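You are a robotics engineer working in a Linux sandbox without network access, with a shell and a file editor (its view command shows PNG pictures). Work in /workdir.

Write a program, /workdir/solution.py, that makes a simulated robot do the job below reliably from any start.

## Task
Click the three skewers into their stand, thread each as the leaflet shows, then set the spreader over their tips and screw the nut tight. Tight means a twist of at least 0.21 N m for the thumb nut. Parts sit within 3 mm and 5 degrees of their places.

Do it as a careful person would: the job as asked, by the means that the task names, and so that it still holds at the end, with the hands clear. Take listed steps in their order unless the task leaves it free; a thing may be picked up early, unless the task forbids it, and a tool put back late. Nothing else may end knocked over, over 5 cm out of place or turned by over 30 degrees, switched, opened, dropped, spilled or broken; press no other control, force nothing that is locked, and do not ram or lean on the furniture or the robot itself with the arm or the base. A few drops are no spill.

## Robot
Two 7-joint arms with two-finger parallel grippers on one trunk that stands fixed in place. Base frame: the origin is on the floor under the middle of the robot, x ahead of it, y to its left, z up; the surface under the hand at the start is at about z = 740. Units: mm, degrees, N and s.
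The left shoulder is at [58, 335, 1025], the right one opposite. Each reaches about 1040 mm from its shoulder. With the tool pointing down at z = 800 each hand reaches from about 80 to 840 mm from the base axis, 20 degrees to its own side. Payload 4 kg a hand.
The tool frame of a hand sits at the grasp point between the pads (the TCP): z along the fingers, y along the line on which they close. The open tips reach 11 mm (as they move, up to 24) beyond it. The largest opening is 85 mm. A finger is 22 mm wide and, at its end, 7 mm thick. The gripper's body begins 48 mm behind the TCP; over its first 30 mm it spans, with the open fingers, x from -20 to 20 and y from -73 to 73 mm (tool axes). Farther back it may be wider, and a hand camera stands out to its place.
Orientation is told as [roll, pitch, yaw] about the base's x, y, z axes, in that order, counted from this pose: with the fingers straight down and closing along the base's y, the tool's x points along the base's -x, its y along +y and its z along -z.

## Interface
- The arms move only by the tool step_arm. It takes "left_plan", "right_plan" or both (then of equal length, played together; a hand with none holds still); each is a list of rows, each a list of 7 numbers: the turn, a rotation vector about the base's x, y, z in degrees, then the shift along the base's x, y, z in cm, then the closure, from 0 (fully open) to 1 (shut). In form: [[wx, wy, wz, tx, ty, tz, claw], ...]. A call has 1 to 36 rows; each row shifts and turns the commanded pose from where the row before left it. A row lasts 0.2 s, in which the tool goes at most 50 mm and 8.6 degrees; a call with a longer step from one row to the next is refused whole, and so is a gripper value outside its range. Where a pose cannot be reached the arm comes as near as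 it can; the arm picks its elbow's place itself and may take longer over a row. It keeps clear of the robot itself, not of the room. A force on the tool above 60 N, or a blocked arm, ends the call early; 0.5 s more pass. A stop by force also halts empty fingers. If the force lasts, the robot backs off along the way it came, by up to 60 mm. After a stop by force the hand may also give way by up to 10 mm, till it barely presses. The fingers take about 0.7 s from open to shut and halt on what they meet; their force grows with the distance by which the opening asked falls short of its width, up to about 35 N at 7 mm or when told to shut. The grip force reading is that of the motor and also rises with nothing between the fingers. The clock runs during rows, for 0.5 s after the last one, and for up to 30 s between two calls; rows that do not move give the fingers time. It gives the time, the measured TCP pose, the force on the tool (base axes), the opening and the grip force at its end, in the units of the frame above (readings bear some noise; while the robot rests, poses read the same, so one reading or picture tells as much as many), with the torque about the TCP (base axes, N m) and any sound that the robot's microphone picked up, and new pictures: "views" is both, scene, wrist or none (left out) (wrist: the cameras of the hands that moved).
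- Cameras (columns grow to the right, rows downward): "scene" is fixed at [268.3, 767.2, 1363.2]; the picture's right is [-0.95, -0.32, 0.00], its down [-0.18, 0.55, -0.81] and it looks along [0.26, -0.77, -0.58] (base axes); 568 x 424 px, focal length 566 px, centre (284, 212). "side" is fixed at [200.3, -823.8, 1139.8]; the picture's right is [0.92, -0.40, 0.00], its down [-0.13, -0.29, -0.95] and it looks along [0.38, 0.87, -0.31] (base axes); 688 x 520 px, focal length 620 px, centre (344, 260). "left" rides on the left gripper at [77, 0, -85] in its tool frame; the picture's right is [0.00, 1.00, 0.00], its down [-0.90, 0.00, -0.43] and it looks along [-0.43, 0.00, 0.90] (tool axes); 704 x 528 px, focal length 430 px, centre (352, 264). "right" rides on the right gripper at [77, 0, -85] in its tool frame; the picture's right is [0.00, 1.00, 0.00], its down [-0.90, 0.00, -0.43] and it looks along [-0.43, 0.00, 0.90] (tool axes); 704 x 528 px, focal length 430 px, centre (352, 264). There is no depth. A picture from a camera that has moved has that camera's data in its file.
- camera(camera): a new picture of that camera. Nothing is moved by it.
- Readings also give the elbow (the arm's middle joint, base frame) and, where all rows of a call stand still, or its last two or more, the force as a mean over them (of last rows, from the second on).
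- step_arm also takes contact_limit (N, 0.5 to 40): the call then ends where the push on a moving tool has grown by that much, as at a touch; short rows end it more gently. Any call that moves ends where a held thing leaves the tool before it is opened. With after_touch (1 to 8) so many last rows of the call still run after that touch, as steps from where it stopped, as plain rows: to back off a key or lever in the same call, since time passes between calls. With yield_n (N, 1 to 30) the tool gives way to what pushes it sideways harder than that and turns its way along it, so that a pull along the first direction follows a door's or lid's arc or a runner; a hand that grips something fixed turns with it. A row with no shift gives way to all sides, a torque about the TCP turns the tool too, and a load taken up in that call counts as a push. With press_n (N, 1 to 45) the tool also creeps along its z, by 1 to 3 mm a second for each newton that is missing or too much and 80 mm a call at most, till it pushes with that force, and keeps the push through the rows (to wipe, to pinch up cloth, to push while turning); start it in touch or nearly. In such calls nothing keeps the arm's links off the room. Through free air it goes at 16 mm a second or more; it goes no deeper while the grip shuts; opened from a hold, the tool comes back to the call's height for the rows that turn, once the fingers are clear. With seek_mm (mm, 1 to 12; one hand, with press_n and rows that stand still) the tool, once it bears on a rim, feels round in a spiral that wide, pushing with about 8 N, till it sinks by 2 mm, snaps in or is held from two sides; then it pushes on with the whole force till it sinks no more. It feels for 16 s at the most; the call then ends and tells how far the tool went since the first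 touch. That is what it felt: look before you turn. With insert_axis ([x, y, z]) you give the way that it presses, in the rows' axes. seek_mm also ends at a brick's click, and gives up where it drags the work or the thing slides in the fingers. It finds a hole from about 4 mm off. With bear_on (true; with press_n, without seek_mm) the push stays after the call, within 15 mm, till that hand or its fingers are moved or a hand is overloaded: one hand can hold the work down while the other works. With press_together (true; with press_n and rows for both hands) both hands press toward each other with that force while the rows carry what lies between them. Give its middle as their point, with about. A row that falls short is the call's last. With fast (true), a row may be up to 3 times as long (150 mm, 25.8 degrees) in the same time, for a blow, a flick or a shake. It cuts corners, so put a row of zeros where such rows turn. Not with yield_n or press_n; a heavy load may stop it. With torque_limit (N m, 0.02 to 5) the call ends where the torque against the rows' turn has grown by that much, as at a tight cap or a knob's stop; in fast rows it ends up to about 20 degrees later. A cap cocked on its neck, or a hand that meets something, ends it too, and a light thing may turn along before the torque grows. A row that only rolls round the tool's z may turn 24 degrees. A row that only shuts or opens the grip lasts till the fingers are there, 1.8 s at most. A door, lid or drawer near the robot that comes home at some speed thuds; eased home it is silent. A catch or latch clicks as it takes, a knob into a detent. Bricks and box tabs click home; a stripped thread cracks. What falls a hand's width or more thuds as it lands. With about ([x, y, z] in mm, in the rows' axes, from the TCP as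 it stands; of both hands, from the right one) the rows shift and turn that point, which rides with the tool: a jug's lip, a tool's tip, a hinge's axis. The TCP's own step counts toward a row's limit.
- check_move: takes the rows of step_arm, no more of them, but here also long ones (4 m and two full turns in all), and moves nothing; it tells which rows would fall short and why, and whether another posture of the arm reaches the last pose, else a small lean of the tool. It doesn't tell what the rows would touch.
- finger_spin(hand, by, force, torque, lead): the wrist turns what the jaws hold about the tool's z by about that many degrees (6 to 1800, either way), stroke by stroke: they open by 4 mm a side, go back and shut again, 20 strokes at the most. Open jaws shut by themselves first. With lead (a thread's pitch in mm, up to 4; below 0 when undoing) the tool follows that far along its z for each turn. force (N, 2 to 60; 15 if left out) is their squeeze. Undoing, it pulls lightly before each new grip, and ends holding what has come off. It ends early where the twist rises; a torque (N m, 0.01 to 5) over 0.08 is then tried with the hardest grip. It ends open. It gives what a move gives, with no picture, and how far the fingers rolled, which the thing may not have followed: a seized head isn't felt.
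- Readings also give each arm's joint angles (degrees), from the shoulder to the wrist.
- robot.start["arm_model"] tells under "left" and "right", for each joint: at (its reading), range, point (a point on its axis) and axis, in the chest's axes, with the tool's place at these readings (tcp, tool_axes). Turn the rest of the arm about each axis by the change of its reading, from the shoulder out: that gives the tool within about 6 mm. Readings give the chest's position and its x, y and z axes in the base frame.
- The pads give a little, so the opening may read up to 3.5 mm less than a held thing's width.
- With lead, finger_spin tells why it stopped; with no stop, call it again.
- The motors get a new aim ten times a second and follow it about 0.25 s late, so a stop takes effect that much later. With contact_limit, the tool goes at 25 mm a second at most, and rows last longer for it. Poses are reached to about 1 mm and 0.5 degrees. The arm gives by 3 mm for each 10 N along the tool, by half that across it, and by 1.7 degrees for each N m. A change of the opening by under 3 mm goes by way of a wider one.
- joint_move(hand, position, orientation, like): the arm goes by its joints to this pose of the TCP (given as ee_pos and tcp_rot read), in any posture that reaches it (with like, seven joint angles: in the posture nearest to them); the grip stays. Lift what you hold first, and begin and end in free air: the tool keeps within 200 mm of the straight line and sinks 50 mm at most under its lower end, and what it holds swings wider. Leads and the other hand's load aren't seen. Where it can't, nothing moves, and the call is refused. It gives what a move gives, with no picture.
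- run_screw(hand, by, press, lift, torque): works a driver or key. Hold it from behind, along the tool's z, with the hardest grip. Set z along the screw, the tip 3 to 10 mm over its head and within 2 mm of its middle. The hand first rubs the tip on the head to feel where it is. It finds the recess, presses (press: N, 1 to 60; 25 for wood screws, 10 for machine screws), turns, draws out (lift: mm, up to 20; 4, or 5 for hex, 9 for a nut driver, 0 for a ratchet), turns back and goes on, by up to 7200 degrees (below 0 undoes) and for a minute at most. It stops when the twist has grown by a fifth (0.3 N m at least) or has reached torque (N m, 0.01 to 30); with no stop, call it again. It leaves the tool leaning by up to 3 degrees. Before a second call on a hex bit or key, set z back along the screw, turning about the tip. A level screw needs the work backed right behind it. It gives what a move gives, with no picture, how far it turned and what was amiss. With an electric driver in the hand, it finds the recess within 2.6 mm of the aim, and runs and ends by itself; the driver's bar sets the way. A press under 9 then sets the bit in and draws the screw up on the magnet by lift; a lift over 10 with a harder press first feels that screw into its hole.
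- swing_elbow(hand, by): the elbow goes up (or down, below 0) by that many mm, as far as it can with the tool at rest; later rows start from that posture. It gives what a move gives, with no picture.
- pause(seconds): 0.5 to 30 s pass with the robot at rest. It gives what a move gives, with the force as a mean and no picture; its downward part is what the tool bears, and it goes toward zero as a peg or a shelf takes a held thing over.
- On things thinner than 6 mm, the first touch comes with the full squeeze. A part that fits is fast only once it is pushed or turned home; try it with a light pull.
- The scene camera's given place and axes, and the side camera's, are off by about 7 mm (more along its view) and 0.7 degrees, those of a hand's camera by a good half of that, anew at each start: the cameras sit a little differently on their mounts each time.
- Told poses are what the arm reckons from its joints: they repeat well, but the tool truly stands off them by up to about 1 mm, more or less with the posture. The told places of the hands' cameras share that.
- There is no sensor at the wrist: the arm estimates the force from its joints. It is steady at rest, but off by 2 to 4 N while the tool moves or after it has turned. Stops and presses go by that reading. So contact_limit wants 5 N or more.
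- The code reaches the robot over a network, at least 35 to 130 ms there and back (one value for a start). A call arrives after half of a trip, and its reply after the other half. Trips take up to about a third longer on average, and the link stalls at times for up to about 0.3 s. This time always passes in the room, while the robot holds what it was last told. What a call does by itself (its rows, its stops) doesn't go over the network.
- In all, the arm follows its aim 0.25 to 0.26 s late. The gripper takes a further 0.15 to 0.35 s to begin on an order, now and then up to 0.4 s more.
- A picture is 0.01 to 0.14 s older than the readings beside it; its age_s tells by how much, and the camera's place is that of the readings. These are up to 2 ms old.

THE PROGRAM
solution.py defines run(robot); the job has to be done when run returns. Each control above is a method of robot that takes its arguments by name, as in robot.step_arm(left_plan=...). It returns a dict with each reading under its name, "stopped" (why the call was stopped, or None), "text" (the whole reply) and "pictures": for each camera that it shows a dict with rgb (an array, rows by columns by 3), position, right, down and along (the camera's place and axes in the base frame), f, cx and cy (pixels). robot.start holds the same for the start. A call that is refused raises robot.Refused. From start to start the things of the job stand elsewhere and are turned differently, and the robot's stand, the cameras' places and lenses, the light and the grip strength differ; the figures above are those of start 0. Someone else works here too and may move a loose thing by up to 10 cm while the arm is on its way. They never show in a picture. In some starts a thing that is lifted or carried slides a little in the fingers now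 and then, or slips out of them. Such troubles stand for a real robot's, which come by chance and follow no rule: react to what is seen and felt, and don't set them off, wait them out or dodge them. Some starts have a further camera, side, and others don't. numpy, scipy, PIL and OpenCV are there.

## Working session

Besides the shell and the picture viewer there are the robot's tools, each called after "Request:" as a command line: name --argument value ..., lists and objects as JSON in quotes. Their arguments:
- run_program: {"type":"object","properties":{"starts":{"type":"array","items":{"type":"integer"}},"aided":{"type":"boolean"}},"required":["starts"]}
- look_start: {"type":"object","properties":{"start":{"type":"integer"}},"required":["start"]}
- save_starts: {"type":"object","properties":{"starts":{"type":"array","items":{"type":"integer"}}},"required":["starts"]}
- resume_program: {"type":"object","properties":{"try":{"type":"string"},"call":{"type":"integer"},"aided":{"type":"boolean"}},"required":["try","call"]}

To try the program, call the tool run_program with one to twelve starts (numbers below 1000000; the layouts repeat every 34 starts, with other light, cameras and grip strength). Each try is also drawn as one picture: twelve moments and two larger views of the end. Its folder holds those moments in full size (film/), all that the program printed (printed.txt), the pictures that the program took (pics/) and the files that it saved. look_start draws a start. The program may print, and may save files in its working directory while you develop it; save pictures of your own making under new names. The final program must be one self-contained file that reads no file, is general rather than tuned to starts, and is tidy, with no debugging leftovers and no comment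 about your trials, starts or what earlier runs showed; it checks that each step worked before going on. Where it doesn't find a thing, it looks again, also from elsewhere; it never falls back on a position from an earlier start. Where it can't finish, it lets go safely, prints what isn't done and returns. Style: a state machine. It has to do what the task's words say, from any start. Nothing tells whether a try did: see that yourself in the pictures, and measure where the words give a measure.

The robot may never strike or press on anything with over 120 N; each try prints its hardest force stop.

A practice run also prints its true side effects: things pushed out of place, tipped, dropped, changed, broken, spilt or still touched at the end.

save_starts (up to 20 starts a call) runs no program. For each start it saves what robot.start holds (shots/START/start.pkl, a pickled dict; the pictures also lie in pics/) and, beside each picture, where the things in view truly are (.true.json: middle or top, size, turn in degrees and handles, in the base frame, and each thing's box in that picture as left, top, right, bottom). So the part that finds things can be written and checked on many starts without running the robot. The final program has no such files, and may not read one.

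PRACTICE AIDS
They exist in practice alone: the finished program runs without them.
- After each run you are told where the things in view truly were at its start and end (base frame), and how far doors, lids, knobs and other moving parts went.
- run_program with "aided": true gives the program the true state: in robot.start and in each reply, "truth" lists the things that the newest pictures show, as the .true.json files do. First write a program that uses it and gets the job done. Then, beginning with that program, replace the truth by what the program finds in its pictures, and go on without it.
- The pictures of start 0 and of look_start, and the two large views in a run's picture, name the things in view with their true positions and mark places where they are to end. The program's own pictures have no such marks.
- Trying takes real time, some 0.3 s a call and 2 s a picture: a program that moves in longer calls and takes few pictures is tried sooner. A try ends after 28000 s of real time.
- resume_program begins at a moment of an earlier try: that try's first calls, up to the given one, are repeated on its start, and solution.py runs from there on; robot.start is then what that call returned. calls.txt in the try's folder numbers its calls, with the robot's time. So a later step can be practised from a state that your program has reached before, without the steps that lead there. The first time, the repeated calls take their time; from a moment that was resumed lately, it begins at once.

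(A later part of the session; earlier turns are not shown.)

Request:
run_program --starts '[374,375,376,377,4,379,380,381,382,386]' --aided true

```text
start 374: the program ran to its end; ended at 562 s after 223 calls; force stops 0; side effects: none; picture: runs/018_start374/film.png
truly, at the start (base frame, mm): skewer stand middle [581.0, 50.0, 817.0], turned -90.0 degrees; sausage round middle [362.0, 175.0, 750.0], turned 7.0 degrees; sausage round middle [429.0, -69.0, 750.0], turned -59.0 degrees; sausage round middle [504.0, 235.0, 756.0], turned -27.0 degrees; green pepper square middle [443.0, 122.0, 745.0], turned -179.0 degrees; green pepper square middle [621.0, 192.0, 751.0], turned 79.0 degrees; green pepper square middle [400.0, 285.0, 745.0], turned 18.0 degrees; curled shrimp middle [313.0, -33.0, 747.0], turned -19.0 degrees; curled shrimp middle [613.0, -137.0, 753.0], turned -61.0 degrees; curled shrimp middle [427.0, 52.0, 747.0], turned 80.0 degrees; red onion square middle [817.0, -274.0, 746.0], turned 115.0 degrees; red onion square middle [487.0, -213.0, 746.0], turned 22.0 degrees; red onion square middle [511.0, -69.0, 752.0], turned 30.0 degrees; cherry tomato middle [715.0, -137.0, 758.0], turned 69.0 degrees; cherry tomato middle [397.0, -134.0, 752.0], turned 64.0 degrees; cherry tomato middle [699.0, -71.0, 758.0], turned -81.0 degrees
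truly, at the end (base frame, mm): skewer stand middle [579.0, 49.0, 817.0], turned -90.0 degrees; sausage round middle [553.0, 93.0, 778.0], turned 0.0 degrees; sausage round middle [554.0, 3.0, 778.0], turned -84.0 degrees; sausage round middle [632.0, 49.0, 778.0], turned 0.0 degrees; green pepper square middle [630.0, 49.0, 794.0], turned 81.0 degrees; green pepper square middle [621.0, 192.0, 751.0], turned 79.0 degrees; green pepper square middle [400.0, 285.0, 745.0], turned 18.0 degrees; curled shrimp middle [313.0, -33.0, 747.0], turned -19.0 degrees; curled shrimp middle [613.0, -137.0, 753.0], turned -61.0 degrees; curled shrimp middle [427.0, 52.0, 747.0], turned 80.0 degrees; red onion square middle [817.0, -274.0, 746.0], turned 115.0 degrees; red onion square middle [487.0, -213.0, 746.0], turned 22.0 degrees; red onion square middle [511.0, -69.0, 752.0], turned 30.0 degrees; cherry tomato middle [715.0, -137.0, 758.0], turned 69.0 degrees; cherry tomato middle [397.0, -134.0, 752.0], turned 64.0 degrees; cherry tomato middle [699.0, -71.0, 758.0], turned -81.0 degrees
Setback: the pepper left the fingers.
Setback: the pepper left the fingers.
The skewers are threaded, the spreader is on and the nut is tight.

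start 375: the program ran to its end; ended at 692 s after 261 calls; force stops 0; side effects: none; picture: runs/018_start375/film.png
truly, at the start (base frame, mm): skewer stand middle [631.0, 50.0, 817.0], turned -90.0 degrees; sausage round middle [613.0, 185.0, 756.0], turned -173.0 degrees; sausage round middle [589.0, 277.0, 755.0], turned 119.0 degrees; sausage round middle [467.0, 209.0, 750.0], turned 177.0 degrees; green pepper square middle [454.0, 75.0, 745.0], turned 99.0 degrees; green pepper square middle [487.0, 325.0, 745.0], turned -70.0 degrees; green pepper square middle [677.0, 184.0, 751.0], turned -81.0 degrees; curled shrimp middle [582.0, -219.0, 747.0], turned 29.0 degrees; curled shrimp middle [649.0, -235.0, 747.0], turned 66.0 degrees; curled shrimp middle [554.0, -97.0, 753.0], turned -92.0 degrees; red onion square middle [792.0, -269.0, 746.0], turned -35.0 degrees; red onion square middle [505.0, -277.0, 746.0], turned -107.0 degrees; red onion square middle [464.0, -145.0, 746.0], turned 166.0 degrees; cherry tomato middle [720.0, -208.0, 752.0], turned -177.0 degrees; cherry tomato middle [455.0, 5.0, 752.0], turned 143.0 degrees; cherry tomato middle [630.0, -70.0, 758.0], turned 52.0 degrees
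truly, at the end (base frame, mm): skewer stand middle [628.0, 49.0, 817.0], turned -88.0 degrees; sausage round middle [681.0, 50.0, 778.0], turned -167.0 degrees; sausage round middle [605.0, 1.0, 778.0], turned 33.0 degrees; sausage round middle [601.0, 91.0, 778.0], turned 179.0 degrees; green pepper square middle [454.0, 75.0, 745.0], turned 99.0 degrees; green pepper square middle [487.0, 325.0, 745.0], turned -70.0 degrees; green pepper square middle [678.0, 187.0, 751.0], turned -82.0 degrees; curled shrimp middle [582.0, -219.0, 747.0], turned 29.0 degrees; curled shrimp middle [649.0, -235.0, 747.0], turned 66.0 degrees; curled shrimp middle [682.0, 53.0, 795.0], turned 95.0 degrees; red onion square middle [792.0, -269.0, 746.0], turned -35.0 degrees; red onion square middle [505.0, -277.0, 746.0], turned -107.0 degrees; red onion square middle [464.0, -145.0, 746.0], turned 166.0 degrees; cherry tomato middle [720.0, -208.0, 752.0], turned -177.0 degrees; cherry tomato middle [455.0, 5.0, 752.0], turned 143.0 degrees; cherry tomato middle [630.0, -72.0, 758.0], turned 52.0 degrees
Setback: the shrimp left the fingers.
Setback: the shrimp left the fingers.
Setback: the fingers did not get hold of the shrimp.
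Setback: the fingers did not get hold of the shrimp.
The skewers are threaded, the spreader is on and the nut is tight.

start 376: the program ran to its end; ended at 560 s after 239 calls; force stops 0; side effects: none; picture: runs/018_start376/film.png
truly, at the start (base frame, mm): skewer stand middle [591.0, 103.0, 817.0], turned -88.0 degrees; sausage round middle [501.0, 329.0, 755.0], turned -21.0 degrees; sausage round middle [581.0, 293.0, 756.0], turned 168.0 degrees; sausage round middle [460.0, 84.0, 750.0], turned 4.0 degrees; green pepper square middle [635.0, 261.0, 751.0], turned 74.0 degrees; green pepper square middle [341.0, 308.0, 745.0], turned 40.0 degrees; green pepper square middle [428.0, 349.0, 745.0], turned 100.0 degrees; curled shrimp middle [417.0, 31.0, 747.0], turned -2.0 degrees; curled shrimp middle [616.0, -31.0, 753.0], turned 61.0 degrees; curled shrimp middle [765.0, -201.0, 747.0], turned 114.0 degrees; red onion square middle [603.0, -102.0, 752.0], turned -75.0 degrees; red onion square middle [615.0, -190.0, 746.0], turned 145.0 degrees; red onion square middle [488.0, -163.0, 746.0], turned -77.0 degrees; cherry tomato middle [698.0, -84.0, 758.0], turned -94.0 degrees; cherry tomato middle [521.0, -37.0, 758.0], turned 175.0 degrees; cherry tomato middle [720.0, -31.0, 758.0], turned -162.0 degrees
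truly, at the end (base frame, mm): skewer stand middle [592.0, 103.0, 817.0], turned -70.0 degrees; sausage round middle [583.0, 53.0, 778.0], turned -66.0 degrees; sausage round middle [642.0, 121.0, 778.0], turned -167.0 degrees; sausage round middle [552.0, 138.0, 778.0], turned 13.0 degrees; green pepper square middle [635.0, 261.0, 751.0], turned 74.0 degrees; green pepper square middle [341.0, 308.0, 745.0], turned 40.0 degrees; green pepper square middle [428.0, 349.0, 745.0], turned 100.0 degrees; curled shrimp middle [417.0, 31.0, 747.0], turned -2.0 degrees; curled shrimp middle [618.0, -31.0, 753.0], turned 61.0 degrees; curled shrimp middle [765.0, -201.0, 747.0], turned 114.0 degrees; red onion square middle [640.0, 119.0, 795.0], turned -74.0 degrees; red onion square middle [615.0, -190.0, 746.0], turned 145.0 degrees; red onion square middle [488.0, -163.0, 746.0], turned -77.0 degrees; cherry tomato middle [700.0, -84.0, 758.0], turned -94.0 degrees; cherry tomato middle [523.0, -37.0, 758.0], turned 175.0 degrees; cherry tomato middle [722.0, -30.0, 758.0], turned -161.0 degrees
Setback: the sausage is not where it was seen.
Setback: the onion left the fingers.
Setback: the onion left the fingers.
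The skewers are threaded, the spreader is on and the nut is tight.

start 377: the program ran to its end; ended at 573 s after 224 calls; force stops 0; side effects: none; picture: runs/018_start377/film.png
truly, at the start (base frame, mm): skewer stand middle [631.0, 100.0, 817.0], turned -90.0 degrees; sausage round middle [618.0, 243.0, 756.0], turned -67.0 degrees; sausage round middle [397.0, 169.0, 750.0], turned -164.0 degrees; sausage round middle [605.0, 298.0, 756.0], turned -2.0 degrees; green pepper square middle [478.0, 306.0, 745.0], turned 167.0 degrees; green pepper square middle [677.0, 296.0, 751.0], turned -90.0 degrees; green pepper square middle [470.0, 178.0, 745.0], turned 113.0 degrees; curled shrimp middle [400.0, -75.0, 747.0], turned 141.0 degrees; curled shrimp middle [555.0, -19.0, 753.0], turned 86.0 degrees; curled shrimp middle [430.0, 24.0, 747.0], turned -167.0 degrees; red onion square middle [679.0, -188.0, 746.0], turned 29.0 degrees; red onion square middle [765.0, -198.0, 746.0], turned 160.0 degrees; red onion square middle [553.0, -101.0, 752.0], turned -26.0 degrees; cherry tomato middle [747.0, -68.0, 758.0], turned 2.0 degrees; cherry tomato middle [471.0, -59.0, 752.0], turned 153.0 degrees; cherry tomato middle [819.0, -211.0, 752.0], turned 127.0 degrees
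truly, at the end (base frame, mm): skewer stand middle [631.0, 99.0, 817.0], turned -116.0 degrees; sausage round middle [629.0, 151.0, 778.0], turned -89.0 degrees; sausage round middle [589.0, 71.0, 778.0], turned -144.0 degrees; sausage round middle [679.0, 75.0, 778.0], turned -22.0 degrees; green pepper square middle [478.0, 306.0, 745.0], turned 167.0 degrees; green pepper square middle [677.0, 296.0, 751.0], turned -90.0 degrees; green pepper square middle [470.0, 178.0, 745.0], turned 113.0 degrees; curled shrimp middle [400.0, -75.0, 747.0], turned 141.0 degrees; curled shrimp middle [555.0, -19.0, 753.0], turned 86.0 degrees; curled shrimp middle [430.0, 24.0, 747.0], turned -167.0 degrees; red onion square middle [679.0, -188.0, 746.0], turned 29.0 degrees; red onion square middle [765.0, -198.0, 746.0], turned 160.0 degrees; red onion square middle [553.0, -101.0, 752.0], turned -26.0 degrees; cherry tomato middle [747.0, -68.0, 758.0], turned 2.0 degrees; cherry tomato middle [677.0, 75.0, 801.0], turned 91.0 degrees; cherry tomato middle [819.0, -211.0, 752.0], turned 127.0 degrees
Setback: the tomato left the fingers.
Setback: the tomato left the fingers.
The skewers are threaded, the spreader is on and the nut is tight.

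start 4: the program ran to its end; ended at 782 s after 319 calls; force stops 0; side effects: none; picture: runs/018_start4/film.png
truly, at the start (base frame, mm): skewer stand middle [631.0, 100.0, 817.0], turned -90.0 degrees; sausage round middle [428.0, 170.0, 750.0], turned -98.0 degrees; sausage round middle [609.0, 221.0, 756.0], turned 37.0 degrees; sausage round middle [532.0, 334.0, 754.0], turned 76.0 degrees; green pepper square middle [628.0, 315.0, 751.0], turned -112.0 degrees; green pepper square middle [685.0, 329.0, 749.0], turned 73.0 degrees; green pepper square middle [455.0, 311.0, 745.0], turned 160.0 degrees; curled shrimp middle [708.0, -62.0, 753.0], turned 22.0 degrees; curled shrimp middle [622.0, -206.0, 747.0], turned -96.0 degrees; curled shrimp middle [487.0, -123.0, 747.0], turned -82.0 degrees; red onion square middle [674.0, 225.0, 752.0], turned 152.0 degrees; red onion square middle [484.0, 50.0, 746.0], turned 63.0 degrees; red onion square middle [457.0, -27.0, 746.0], turned -147.0 degrees; cherry tomato middle [417.0, 70.0, 752.0], turned 54.0 degrees; cherry tomato middle [554.0, -96.0, 758.0], turned 125.0 degrees; cherry tomato middle [741.0, -173.0, 752.0], turned 38.0 degrees
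truly, at the end (base frame, mm): skewer stand middle [644.0, 106.0, 817.0], turned -94.0 degrees; sausage round middle [620.0, 152.0, 778.0], turned -139.0 degrees; sausage round middle [695.0, 103.0, 778.0], turned 34.0 degrees; sausage round middle [614.0, 62.0, 778.0], turned 106.0 degrees; green pepper square middle [589.0, 108.0, 753.0], turned -36.0 degrees; green pepper square middle [685.0, 329.0, 749.0], turned 73.0 degrees; green pepper square middle [455.0, 311.0, 745.0], turned 160.0 degrees; curled shrimp middle [708.0, -62.0, 753.0], turned 22.0 degrees; curled shrimp middle [622.0, -206.0, 747.0], turned -96.0 degrees; curled shrimp middle [487.0, -123.0, 747.0], turned -82.0 degrees; red onion square middle [674.0, 226.0, 752.0], turned 151.0 degrees; red onion square middle [484.0, 50.0, 746.0], turned 63.0 degrees; red onion square middle [457.0, -27.0, 746.0], turned -147.0 degrees; cherry tomato middle [417.0, 70.0, 752.0], turned 54.0 degrees; cherry tomato middle [554.0, -96.0, 758.0], turned 125.0 degrees; cherry tomato middle [741.0, -173.0, 752.0], turned 38.0 degrees
Setback: the sausage left the fingers.
Setback: the pepper left the fingers.
Setback: the fingers did not get hold of the pepper.
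Setback: the fingers did not get hold of the pepper.
Setback: the pepper left the fingers.
Setback: the pepper left the fingers.
DEV CAP
Not done: pepper (4), shrimp (3), onion (3), tomato (3), spreader (1), nut (1)

start 379: the program ran to its end; ended at 688 s after 257 calls; force stops 0; side effects: none; picture: runs/018_start379/film.png
truly, at the start (base frame, mm): skewer stand middle [641.0, 50.0, 817.0], turned -95.0 degrees; sausage round middle [441.0, 11.0, 750.0], turned -171.0 degrees; sausage round middle [441.0, 234.0, 750.0], turned -126.0 degrees; sausage round middle [576.0, 174.0, 756.0], turned -90.0 degrees; green pepper square middle [598.0, -144.0, 751.0], turned -16.0 degrees; green pepper square middle [677.0, 246.0, 751.0], turned -90.0 degrees; green pepper square middle [633.0, 189.0, 751.0], turned -176.0 degrees; curled shrimp middle [528.0, -108.0, 752.0], turned -132.0 degrees; curled shrimp middle [793.0, -257.0, 747.0], turned 163.0 degrees; curled shrimp middle [513.0, -43.0, 747.0], turned -98.0 degrees; red onion square middle [684.0, -127.0, 752.0], turned 51.0 degrees; red onion square middle [437.0, 79.0, 746.0], turned 154.0 degrees; red onion square middle [518.0, -214.0, 746.0], turned -157.0 degrees; cherry tomato middle [718.0, -257.0, 752.0], turned -172.0 degrees; cherry tomato middle [629.0, -241.0, 752.0], turned -131.0 degrees; cherry tomato middle [807.0, -170.0, 758.0], turned 164.0 degrees
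truly, at the end (base frame, mm): skewer stand middle [640.0, 50.0, 817.0], turned -98.0 degrees; sausage round middle [620.0, 97.0, 778.0], turned -177.0 degrees; sausage round middle [608.0, 8.0, 778.0], turned -98.0 degrees; sausage round middle [692.0, 42.0, 778.0], turned -105.0 degrees; green pepper square middle [598.0, -144.0, 751.0], turned -16.0 degrees; green pepper square middle [677.0, 246.0, 751.0], turned -90.0 degrees; green pepper square middle [633.0, 189.0, 751.0], turned -176.0 degrees; curled shrimp middle [528.0, -108.0, 752.0], turned -132.0 degrees; curled shrimp middle [793.0, -257.0, 747.0], turned 163.0 degrees; curled shrimp middle [693.0, 44.0, 795.0], turned 93.0 degrees; red onion square middle [684.0, -127.0, 752.0], turned 51.0 degrees; red onion square middle [437.0, 79.0, 746.0], turned 154.0 degrees; red onion square middle [518.0, -214.0, 746.0], turned -157.0 degrees; cherry tomato middle [718.0, -257.0, 752.0], turned -172.0 degrees; cherry tomato middle [629.0, -241.0, 752.0], turned -131.0 degrees; cherry tomato middle [807.0, -170.0, 758.0], turned 164.0 degrees
Setback: the shrimp left the fingers.
Setback: the shrimp left the fingers.
Setback: the shrimp left the fingers.
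The skewers are threaded, the spreader is on and the nut is tight.

start 380: the program ran to its end; ended at 617 s after 237 calls; force stops 0; side effects: none; picture: runs/018_start380/film.png
truly, at the start (base frame, mm): skewer stand middle [631.0, 50.0, 817.0], turned -90.0 degrees; sausage round middle [488.0, 241.0, 750.0], turned -145.0 degrees; sausage round middle [574.0, 171.0, 756.0], turned 59.0 degrees; sausage round middle [643.0, 251.0, 756.0], turned 46.0 degrees; green pepper square middle [568.0, 259.0, 751.0], turned -44.0 degrees; green pepper square middle [456.0, 35.0, 745.0], turned 131.0 degrees; green pepper square middle [437.0, 104.0, 745.0], turned -175.0 degrees; curled shrimp middle [545.0, -159.0, 753.0], turned -61.0 degrees; curled shrimp middle [665.0, -81.0, 753.0], turned -5.0 degrees; curled shrimp middle [454.0, -186.0, 747.0], turned 38.0 degrees; red onion square middle [785.0, -144.0, 752.0], turned -86.0 degrees; red onion square middle [527.0, -226.0, 746.0], turned -176.0 degrees; red onion square middle [398.0, 27.0, 746.0], turned 72.0 degrees; cherry tomato middle [567.0, -79.0, 758.0], turned 57.0 degrees; cherry tomato middle [730.0, -214.0, 752.0], turned -47.0 degrees; cherry tomato middle [870.0, -212.0, 752.0], turned -53.0 degrees
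truly, at the end (base frame, mm): skewer stand middle [631.0, 51.0, 817.0], turned -92.0 degrees; sausage round middle [606.0, 95.0, 778.0], turned -150.0 degrees; sausage round middle [605.0, 7.0, 778.0], turned 78.0 degrees; sausage round middle [684.0, 48.0, 778.0], turned 49.0 degrees; green pepper square middle [568.0, 259.0, 751.0], turned -44.0 degrees; green pepper square middle [456.0, 35.0, 745.0], turned 131.0 degrees; green pepper square middle [437.0, 104.0, 745.0], turned -175.0 degrees; curled shrimp middle [545.0, -159.0, 753.0], turned -61.0 degrees; curled shrimp middle [665.0, -81.0, 753.0], turned -5.0 degrees; curled shrimp middle [454.0, -186.0, 747.0], turned 38.0 degrees; red onion square middle [785.0, -144.0, 752.0], turned -86.0 degrees; red onion square middle [527.0, -226.0, 746.0], turned -176.0 degrees; red onion square middle [682.0, 50.0, 795.0], turned 178.0 degrees; cherry tomato middle [567.0, -79.0, 758.0], turned 57.0 degrees; cherry tomato middle [730.0, -214.0, 752.0], turned -47.0 degrees; cherry tomato middle [870.0, -212.0, 752.0], turned -53.0 degrees
Setback: the onion left the fingers.
Setback: the onion left the fingers.
The skewers are threaded, the spreader is on and the nut is tight.

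start 381: the program ran to its end; ended at 584 s after 230 calls; force stops 0; side effects: none; picture: runs/018_start381/film.png
truly, at the start (base frame, mm): skewer stand middle [581.0, 50.0, 817.0], turned -90.0 degrees; sausage round middle [479.0, -80.0, 756.0], turned 41.0 degrees; sausage round middle [431.0, 84.0, 750.0], turned 50.0 degrees; sausage round middle [398.0, 281.0, 750.0], turned -140.0 degrees; green pepper square middle [499.0, 188.0, 751.0], turned 113.0 degrees; green pepper square middle [627.0, 246.0, 751.0], turned -90.0 degrees; green pepper square middle [627.0, 184.0, 751.0], turned -81.0 degrees; curled shrimp middle [383.0, -82.0, 747.0], turned 69.0 degrees; curled shrimp middle [695.0, -237.0, 747.0], turned -38.0 degrees; curled shrimp middle [747.0, -99.0, 753.0], turned 63.0 degrees; red onion square middle [617.0, -99.0, 752.0], turned 8.0 degrees; red onion square middle [428.0, 200.0, 746.0], turned -127.0 degrees; red onion square middle [578.0, -211.0, 746.0], turned -130.0 degrees; cherry tomato middle [761.0, -215.0, 752.0], turned -161.0 degrees; cherry tomato middle [485.0, -153.0, 758.0], turned -159.0 degrees; cherry tomato middle [575.0, 163.0, 758.0], turned -88.0 degrees
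truly, at the end (base frame, mm): skewer stand middle [581.0, 51.0, 817.0], turned -90.0 degrees; sausage round middle [555.0, 8.0, 778.0], turned 53.0 degrees; sausage round middle [634.0, 52.0, 778.0], turned 50.0 degrees; sausage round middle [555.0, 98.0, 778.0], turned -169.0 degrees; green pepper square middle [499.0, 189.0, 751.0], turned 113.0 degrees; green pepper square middle [627.0, 247.0, 751.0], turned -90.0 degrees; green pepper square middle [627.0, 185.0, 751.0], turned -81.0 degrees; curled shrimp middle [383.0, -82.0, 747.0], turned 69.0 degrees; curled shrimp middle [695.0, -237.0, 747.0], turned -38.0 degrees; curled shrimp middle [747.0, -99.0, 753.0], turned 63.0 degrees; red onion square middle [617.0, -99.0, 752.0], turned 8.0 degrees; red onion square middle [428.0, 200.0, 746.0], turned -127.0 degrees; red onion square middle [578.0, -211.0, 746.0], turned -130.0 degrees; cherry tomato middle [761.0, -215.0, 752.0], turned -161.0 degrees; cherry tomato middle [485.0, -153.0, 758.0], turned -159.0 degrees; cherry tomato middle [633.0, 52.0, 801.0], turned 121.0 degrees
Setback: the tomato left the fingers.
Setback: the tomato left the fingers.
The skewers are threaded, the spreader is on and the nut is tight.

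start 382: the program ran to its end; ended at 620 s after 242 calls; force stops 0; side effects: none; picture: runs/018_start382/film.png
truly, at the start (base frame, mm): skewer stand middle [573.0, 51.0, 817.0], turned -93.0 degrees; sausage round middle [413.0, -11.0, 750.0], turned -100.0 degrees; sausage round middle [394.0, 145.0, 750.0], turned 136.0 degrees; sausage round middle [516.0, 257.0, 756.0], turned 74.0 degrees; green pepper square middle [373.0, 81.0, 745.0], turned -160.0 degrees; green pepper square middle [612.0, 258.0, 751.0], turned -87.0 degrees; green pepper square middle [615.0, 196.0, 751.0], turned -78.0 degrees; curled shrimp middle [386.0, -108.0, 747.0], turned -45.0 degrees; curled shrimp middle [542.0, -223.0, 747.0], turned -74.0 degrees; curled shrimp middle [412.0, -213.0, 747.0], turned 146.0 degrees; red onion square middle [729.0, -273.0, 746.0], turned 145.0 degrees; red onion square middle [696.0, -104.0, 752.0], turned -88.0 degrees; red onion square middle [652.0, -266.0, 746.0], turned -166.0 degrees; cherry tomato middle [619.0, -193.0, 752.0], turned 116.0 degrees; cherry tomato middle [689.0, -212.0, 752.0], turned -120.0 degrees; cherry tomato middle [564.0, -117.0, 758.0], turned 42.0 degrees
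truly, at the end (base frame, mm): skewer stand middle [571.0, 50.0, 817.0], turned -92.0 degrees; sausage round middle [623.0, 47.0, 778.0], turned -97.0 degrees; sausage round middle [544.0, 4.0, 778.0], turned 153.0 degrees; sausage round middle [546.0, 94.0, 778.0], turned 71.0 degrees; green pepper square middle [373.0, 81.0, 745.0], turned -160.0 degrees; green pepper square middle [612.0, 258.0, 751.0], turned -87.0 degrees; green pepper square middle [622.0, 47.0, 794.0], turned -94.0 degrees; curled shrimp middle [386.0, -108.0, 747.0], turned -45.0 degrees; curled shrimp middle [542.0, -223.0, 747.0], turned -74.0 degrees; curled shrimp middle [412.0, -213.0, 747.0], turned 146.0 degrees; red onion square middle [729.0, -273.0, 746.0], turned 145.0 degrees; red onion square middle [696.0, -104.0, 752.0], turned -88.0 degrees; red onion square middle [652.0, -266.0, 746.0], turned -166.0 degrees; cherry tomato middle [619.0, -193.0, 752.0], turned 116.0 degrees; cherry tomato middle [689.0, -212.0, 752.0], turned -120.0 degrees; cherry tomato middle [564.0, -117.0, 758.0], turned 42.0 degrees
Setback: the pepper left the fingers.
Setback: the pepper left the fingers.
Setback: the pepper is not where it was seen.
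The skewers are threaded, the spreader is on and the nut is tight.

start 386: the program ran to its end; ended at 777 s after 289 calls; force stops 0; side effects: none; picture: runs/018_start386/film.png
truly, at the start (base frame, mm): skewer stand middle [584.0, -1.0, 817.0], turned -91.0 degrees; sausage round middle [575.0, 208.0, 756.0], turned -124.0 degrees; sausage round middle [503.0, 134.0, 756.0], turned -90.0 degrees; sausage round middle [383.0, 252.0, 750.0], turned 3.0 degrees; green pepper square middle [407.0, 162.0, 745.0], turned 114.0 degrees; green pepper square middle [439.0, 103.0, 745.0], turned -114.0 degrees; green pepper square middle [627.0, 134.0, 751.0], turned -81.0 degrees; curled shrimp middle [589.0, -260.0, 747.0], turned -56.0 degrees; curled shrimp middle [640.0, -129.0, 753.0], turned 64.0 degrees; curled shrimp middle [562.0, -135.0, 753.0], turned 119.0 degrees; red onion square middle [435.0, -13.0, 746.0], turned -156.0 degrees; red onion square middle [340.0, -124.0, 746.0], turned 60.0 degrees; red onion square middle [414.0, -179.0, 746.0], turned 113.0 degrees; cherry tomato middle [416.0, -253.0, 752.0], turned -18.0 degrees; cherry tomato middle [752.0, -286.0, 752.0], turned -137.0 degrees; cherry tomato middle [736.0, -149.0, 758.0], turned -69.0 degrees
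truly, at the end (base frame, mm): skewer stand middle [590.0, 3.0, 817.0], turned -89.0 degrees; sausage round middle [642.0, 5.0, 778.0], turned -114.0 degrees; sausage round middle [563.0, 48.0, 778.0], turned -118.0 degrees; sausage round middle [566.0, -42.0, 778.0], turned 32.0 degrees; green pepper square middle [407.0, 162.0, 745.0], turned 114.0 degrees; green pepper square middle [439.0, 103.0, 745.0], turned -114.0 degrees; green pepper square middle [627.0, 134.0, 751.0], turned -81.0 degrees; curled shrimp middle [644.0, -26.0, 755.0], turned 80.0 degrees; curled shrimp middle [640.0, -129.0, 753.0], turned 64.0 degrees; curled shrimp middle [562.0, -135.0, 753.0], turned 119.0 degrees; red onion square middle [435.0, -13.0, 746.0], turned -156.0 degrees; red onion square middle [340.0, -124.0, 746.0], turned 60.0 degrees; red onion square middle [414.0, -179.0, 746.0], turned 113.0 degrees; cherry tomato middle [416.0, -253.0, 752.0], turned -18.0 degrees; cherry tomato middle [752.0, -286.0, 752.0], turned -137.0 degrees; cherry tomato middle [736.0, -149.0, 758.0], turned -69.0 degrees
Setback: the fingers did not get hold of the sausage.
Setback: the shrimp left the fingers.
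Setback: the shrimp left the fingers.
Setback: the fingers did not get hold of the shrimp.
Setback: the fingers did not get hold of the shrimp.
DEV CAP
Not done: shrimp (4), pepper (3), onion (3), tomato (3), spreader (1), nut (1)
```

```bash
cd /workdir; ls; ls dev | head -150 | tr '\n' ' '; wc -l src/*.py; cat build.sh
```

```text
build.sh
dev
pics
runs
shots
solution.py
src
src_v0
src_v1
src_v2
src_v3
src_v4
src_v5
src_v6
start0
view
ba.py ba0.pkl cache cal1.py cal2.py cal3.py cal_ba.pkl col.py devtail.py drops.py ds.py dset.py e1.py e10.py e11.py e12.py e13.py e14.py e15.py e16.py e17.py e18.py e19.py e2.py e20.py e21.py e22.py e23.py e24.py e25.py e26.py e27.py e3.py e4.py e5.py e6.py e7.py e8.py e9.py ed.py exp_tip.py fin.py geo.py leaf.py lg.sh lg2.sh lib0.py meas.py mock.py mont.py p2_with_ba.py pads.py rod.py rr.py sheet.py sol.py sol_.py t1.py t10.py t11.py t12.py t13.py t14.py t15.py t16.py t17.py t18.py t19.py t2.py t20.py t21.py t22.py t23.py t24.py t25.py t26.py t27.py t28.py t29.py t3.py t30.py t31.py t32.py t33.py t34.py t35.py t36.py t37.py t38.py t39.py t4.py t40.py t41.py t42.py t43.py t44.py t45.py t46.py t47.py t48.py t49.py t5.py t50.py t51.py t52.py t53.py t54.py t55.py t56.py t57.py t58.py t59.py t6.py t60.py t61.py t62.py t63.py t64.py t7.py t70.py t71.py t72.py t73.py t74.py t75.py t76.py t77.py t78.py t79.py t8.py t80.py t81.py t82.py t83.py t84.py t9.py tilted.py truths.py tv.py two.sh   122 src/p1.py
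  255 src/p2.py
  649 src/p3.py
  339 src/p4.py
  145 src/p5.py
  458 src/p6.py
 1968 total
cd /workdir; cat src/p[0-9]*.py > dev/sol.py
if [ "$1" = dev ]; then (cat dev/sol.py; echo "DROP={}; STOP=20; SPECIAL={}; MODES={}; CAP=1700; FORCE=0; RANGE=(15,65); $2"; cat dev/devtail.py) > solution.py; fi
if [ "$1" = final ]; then cp dev/sol.py solution.py; fi
```

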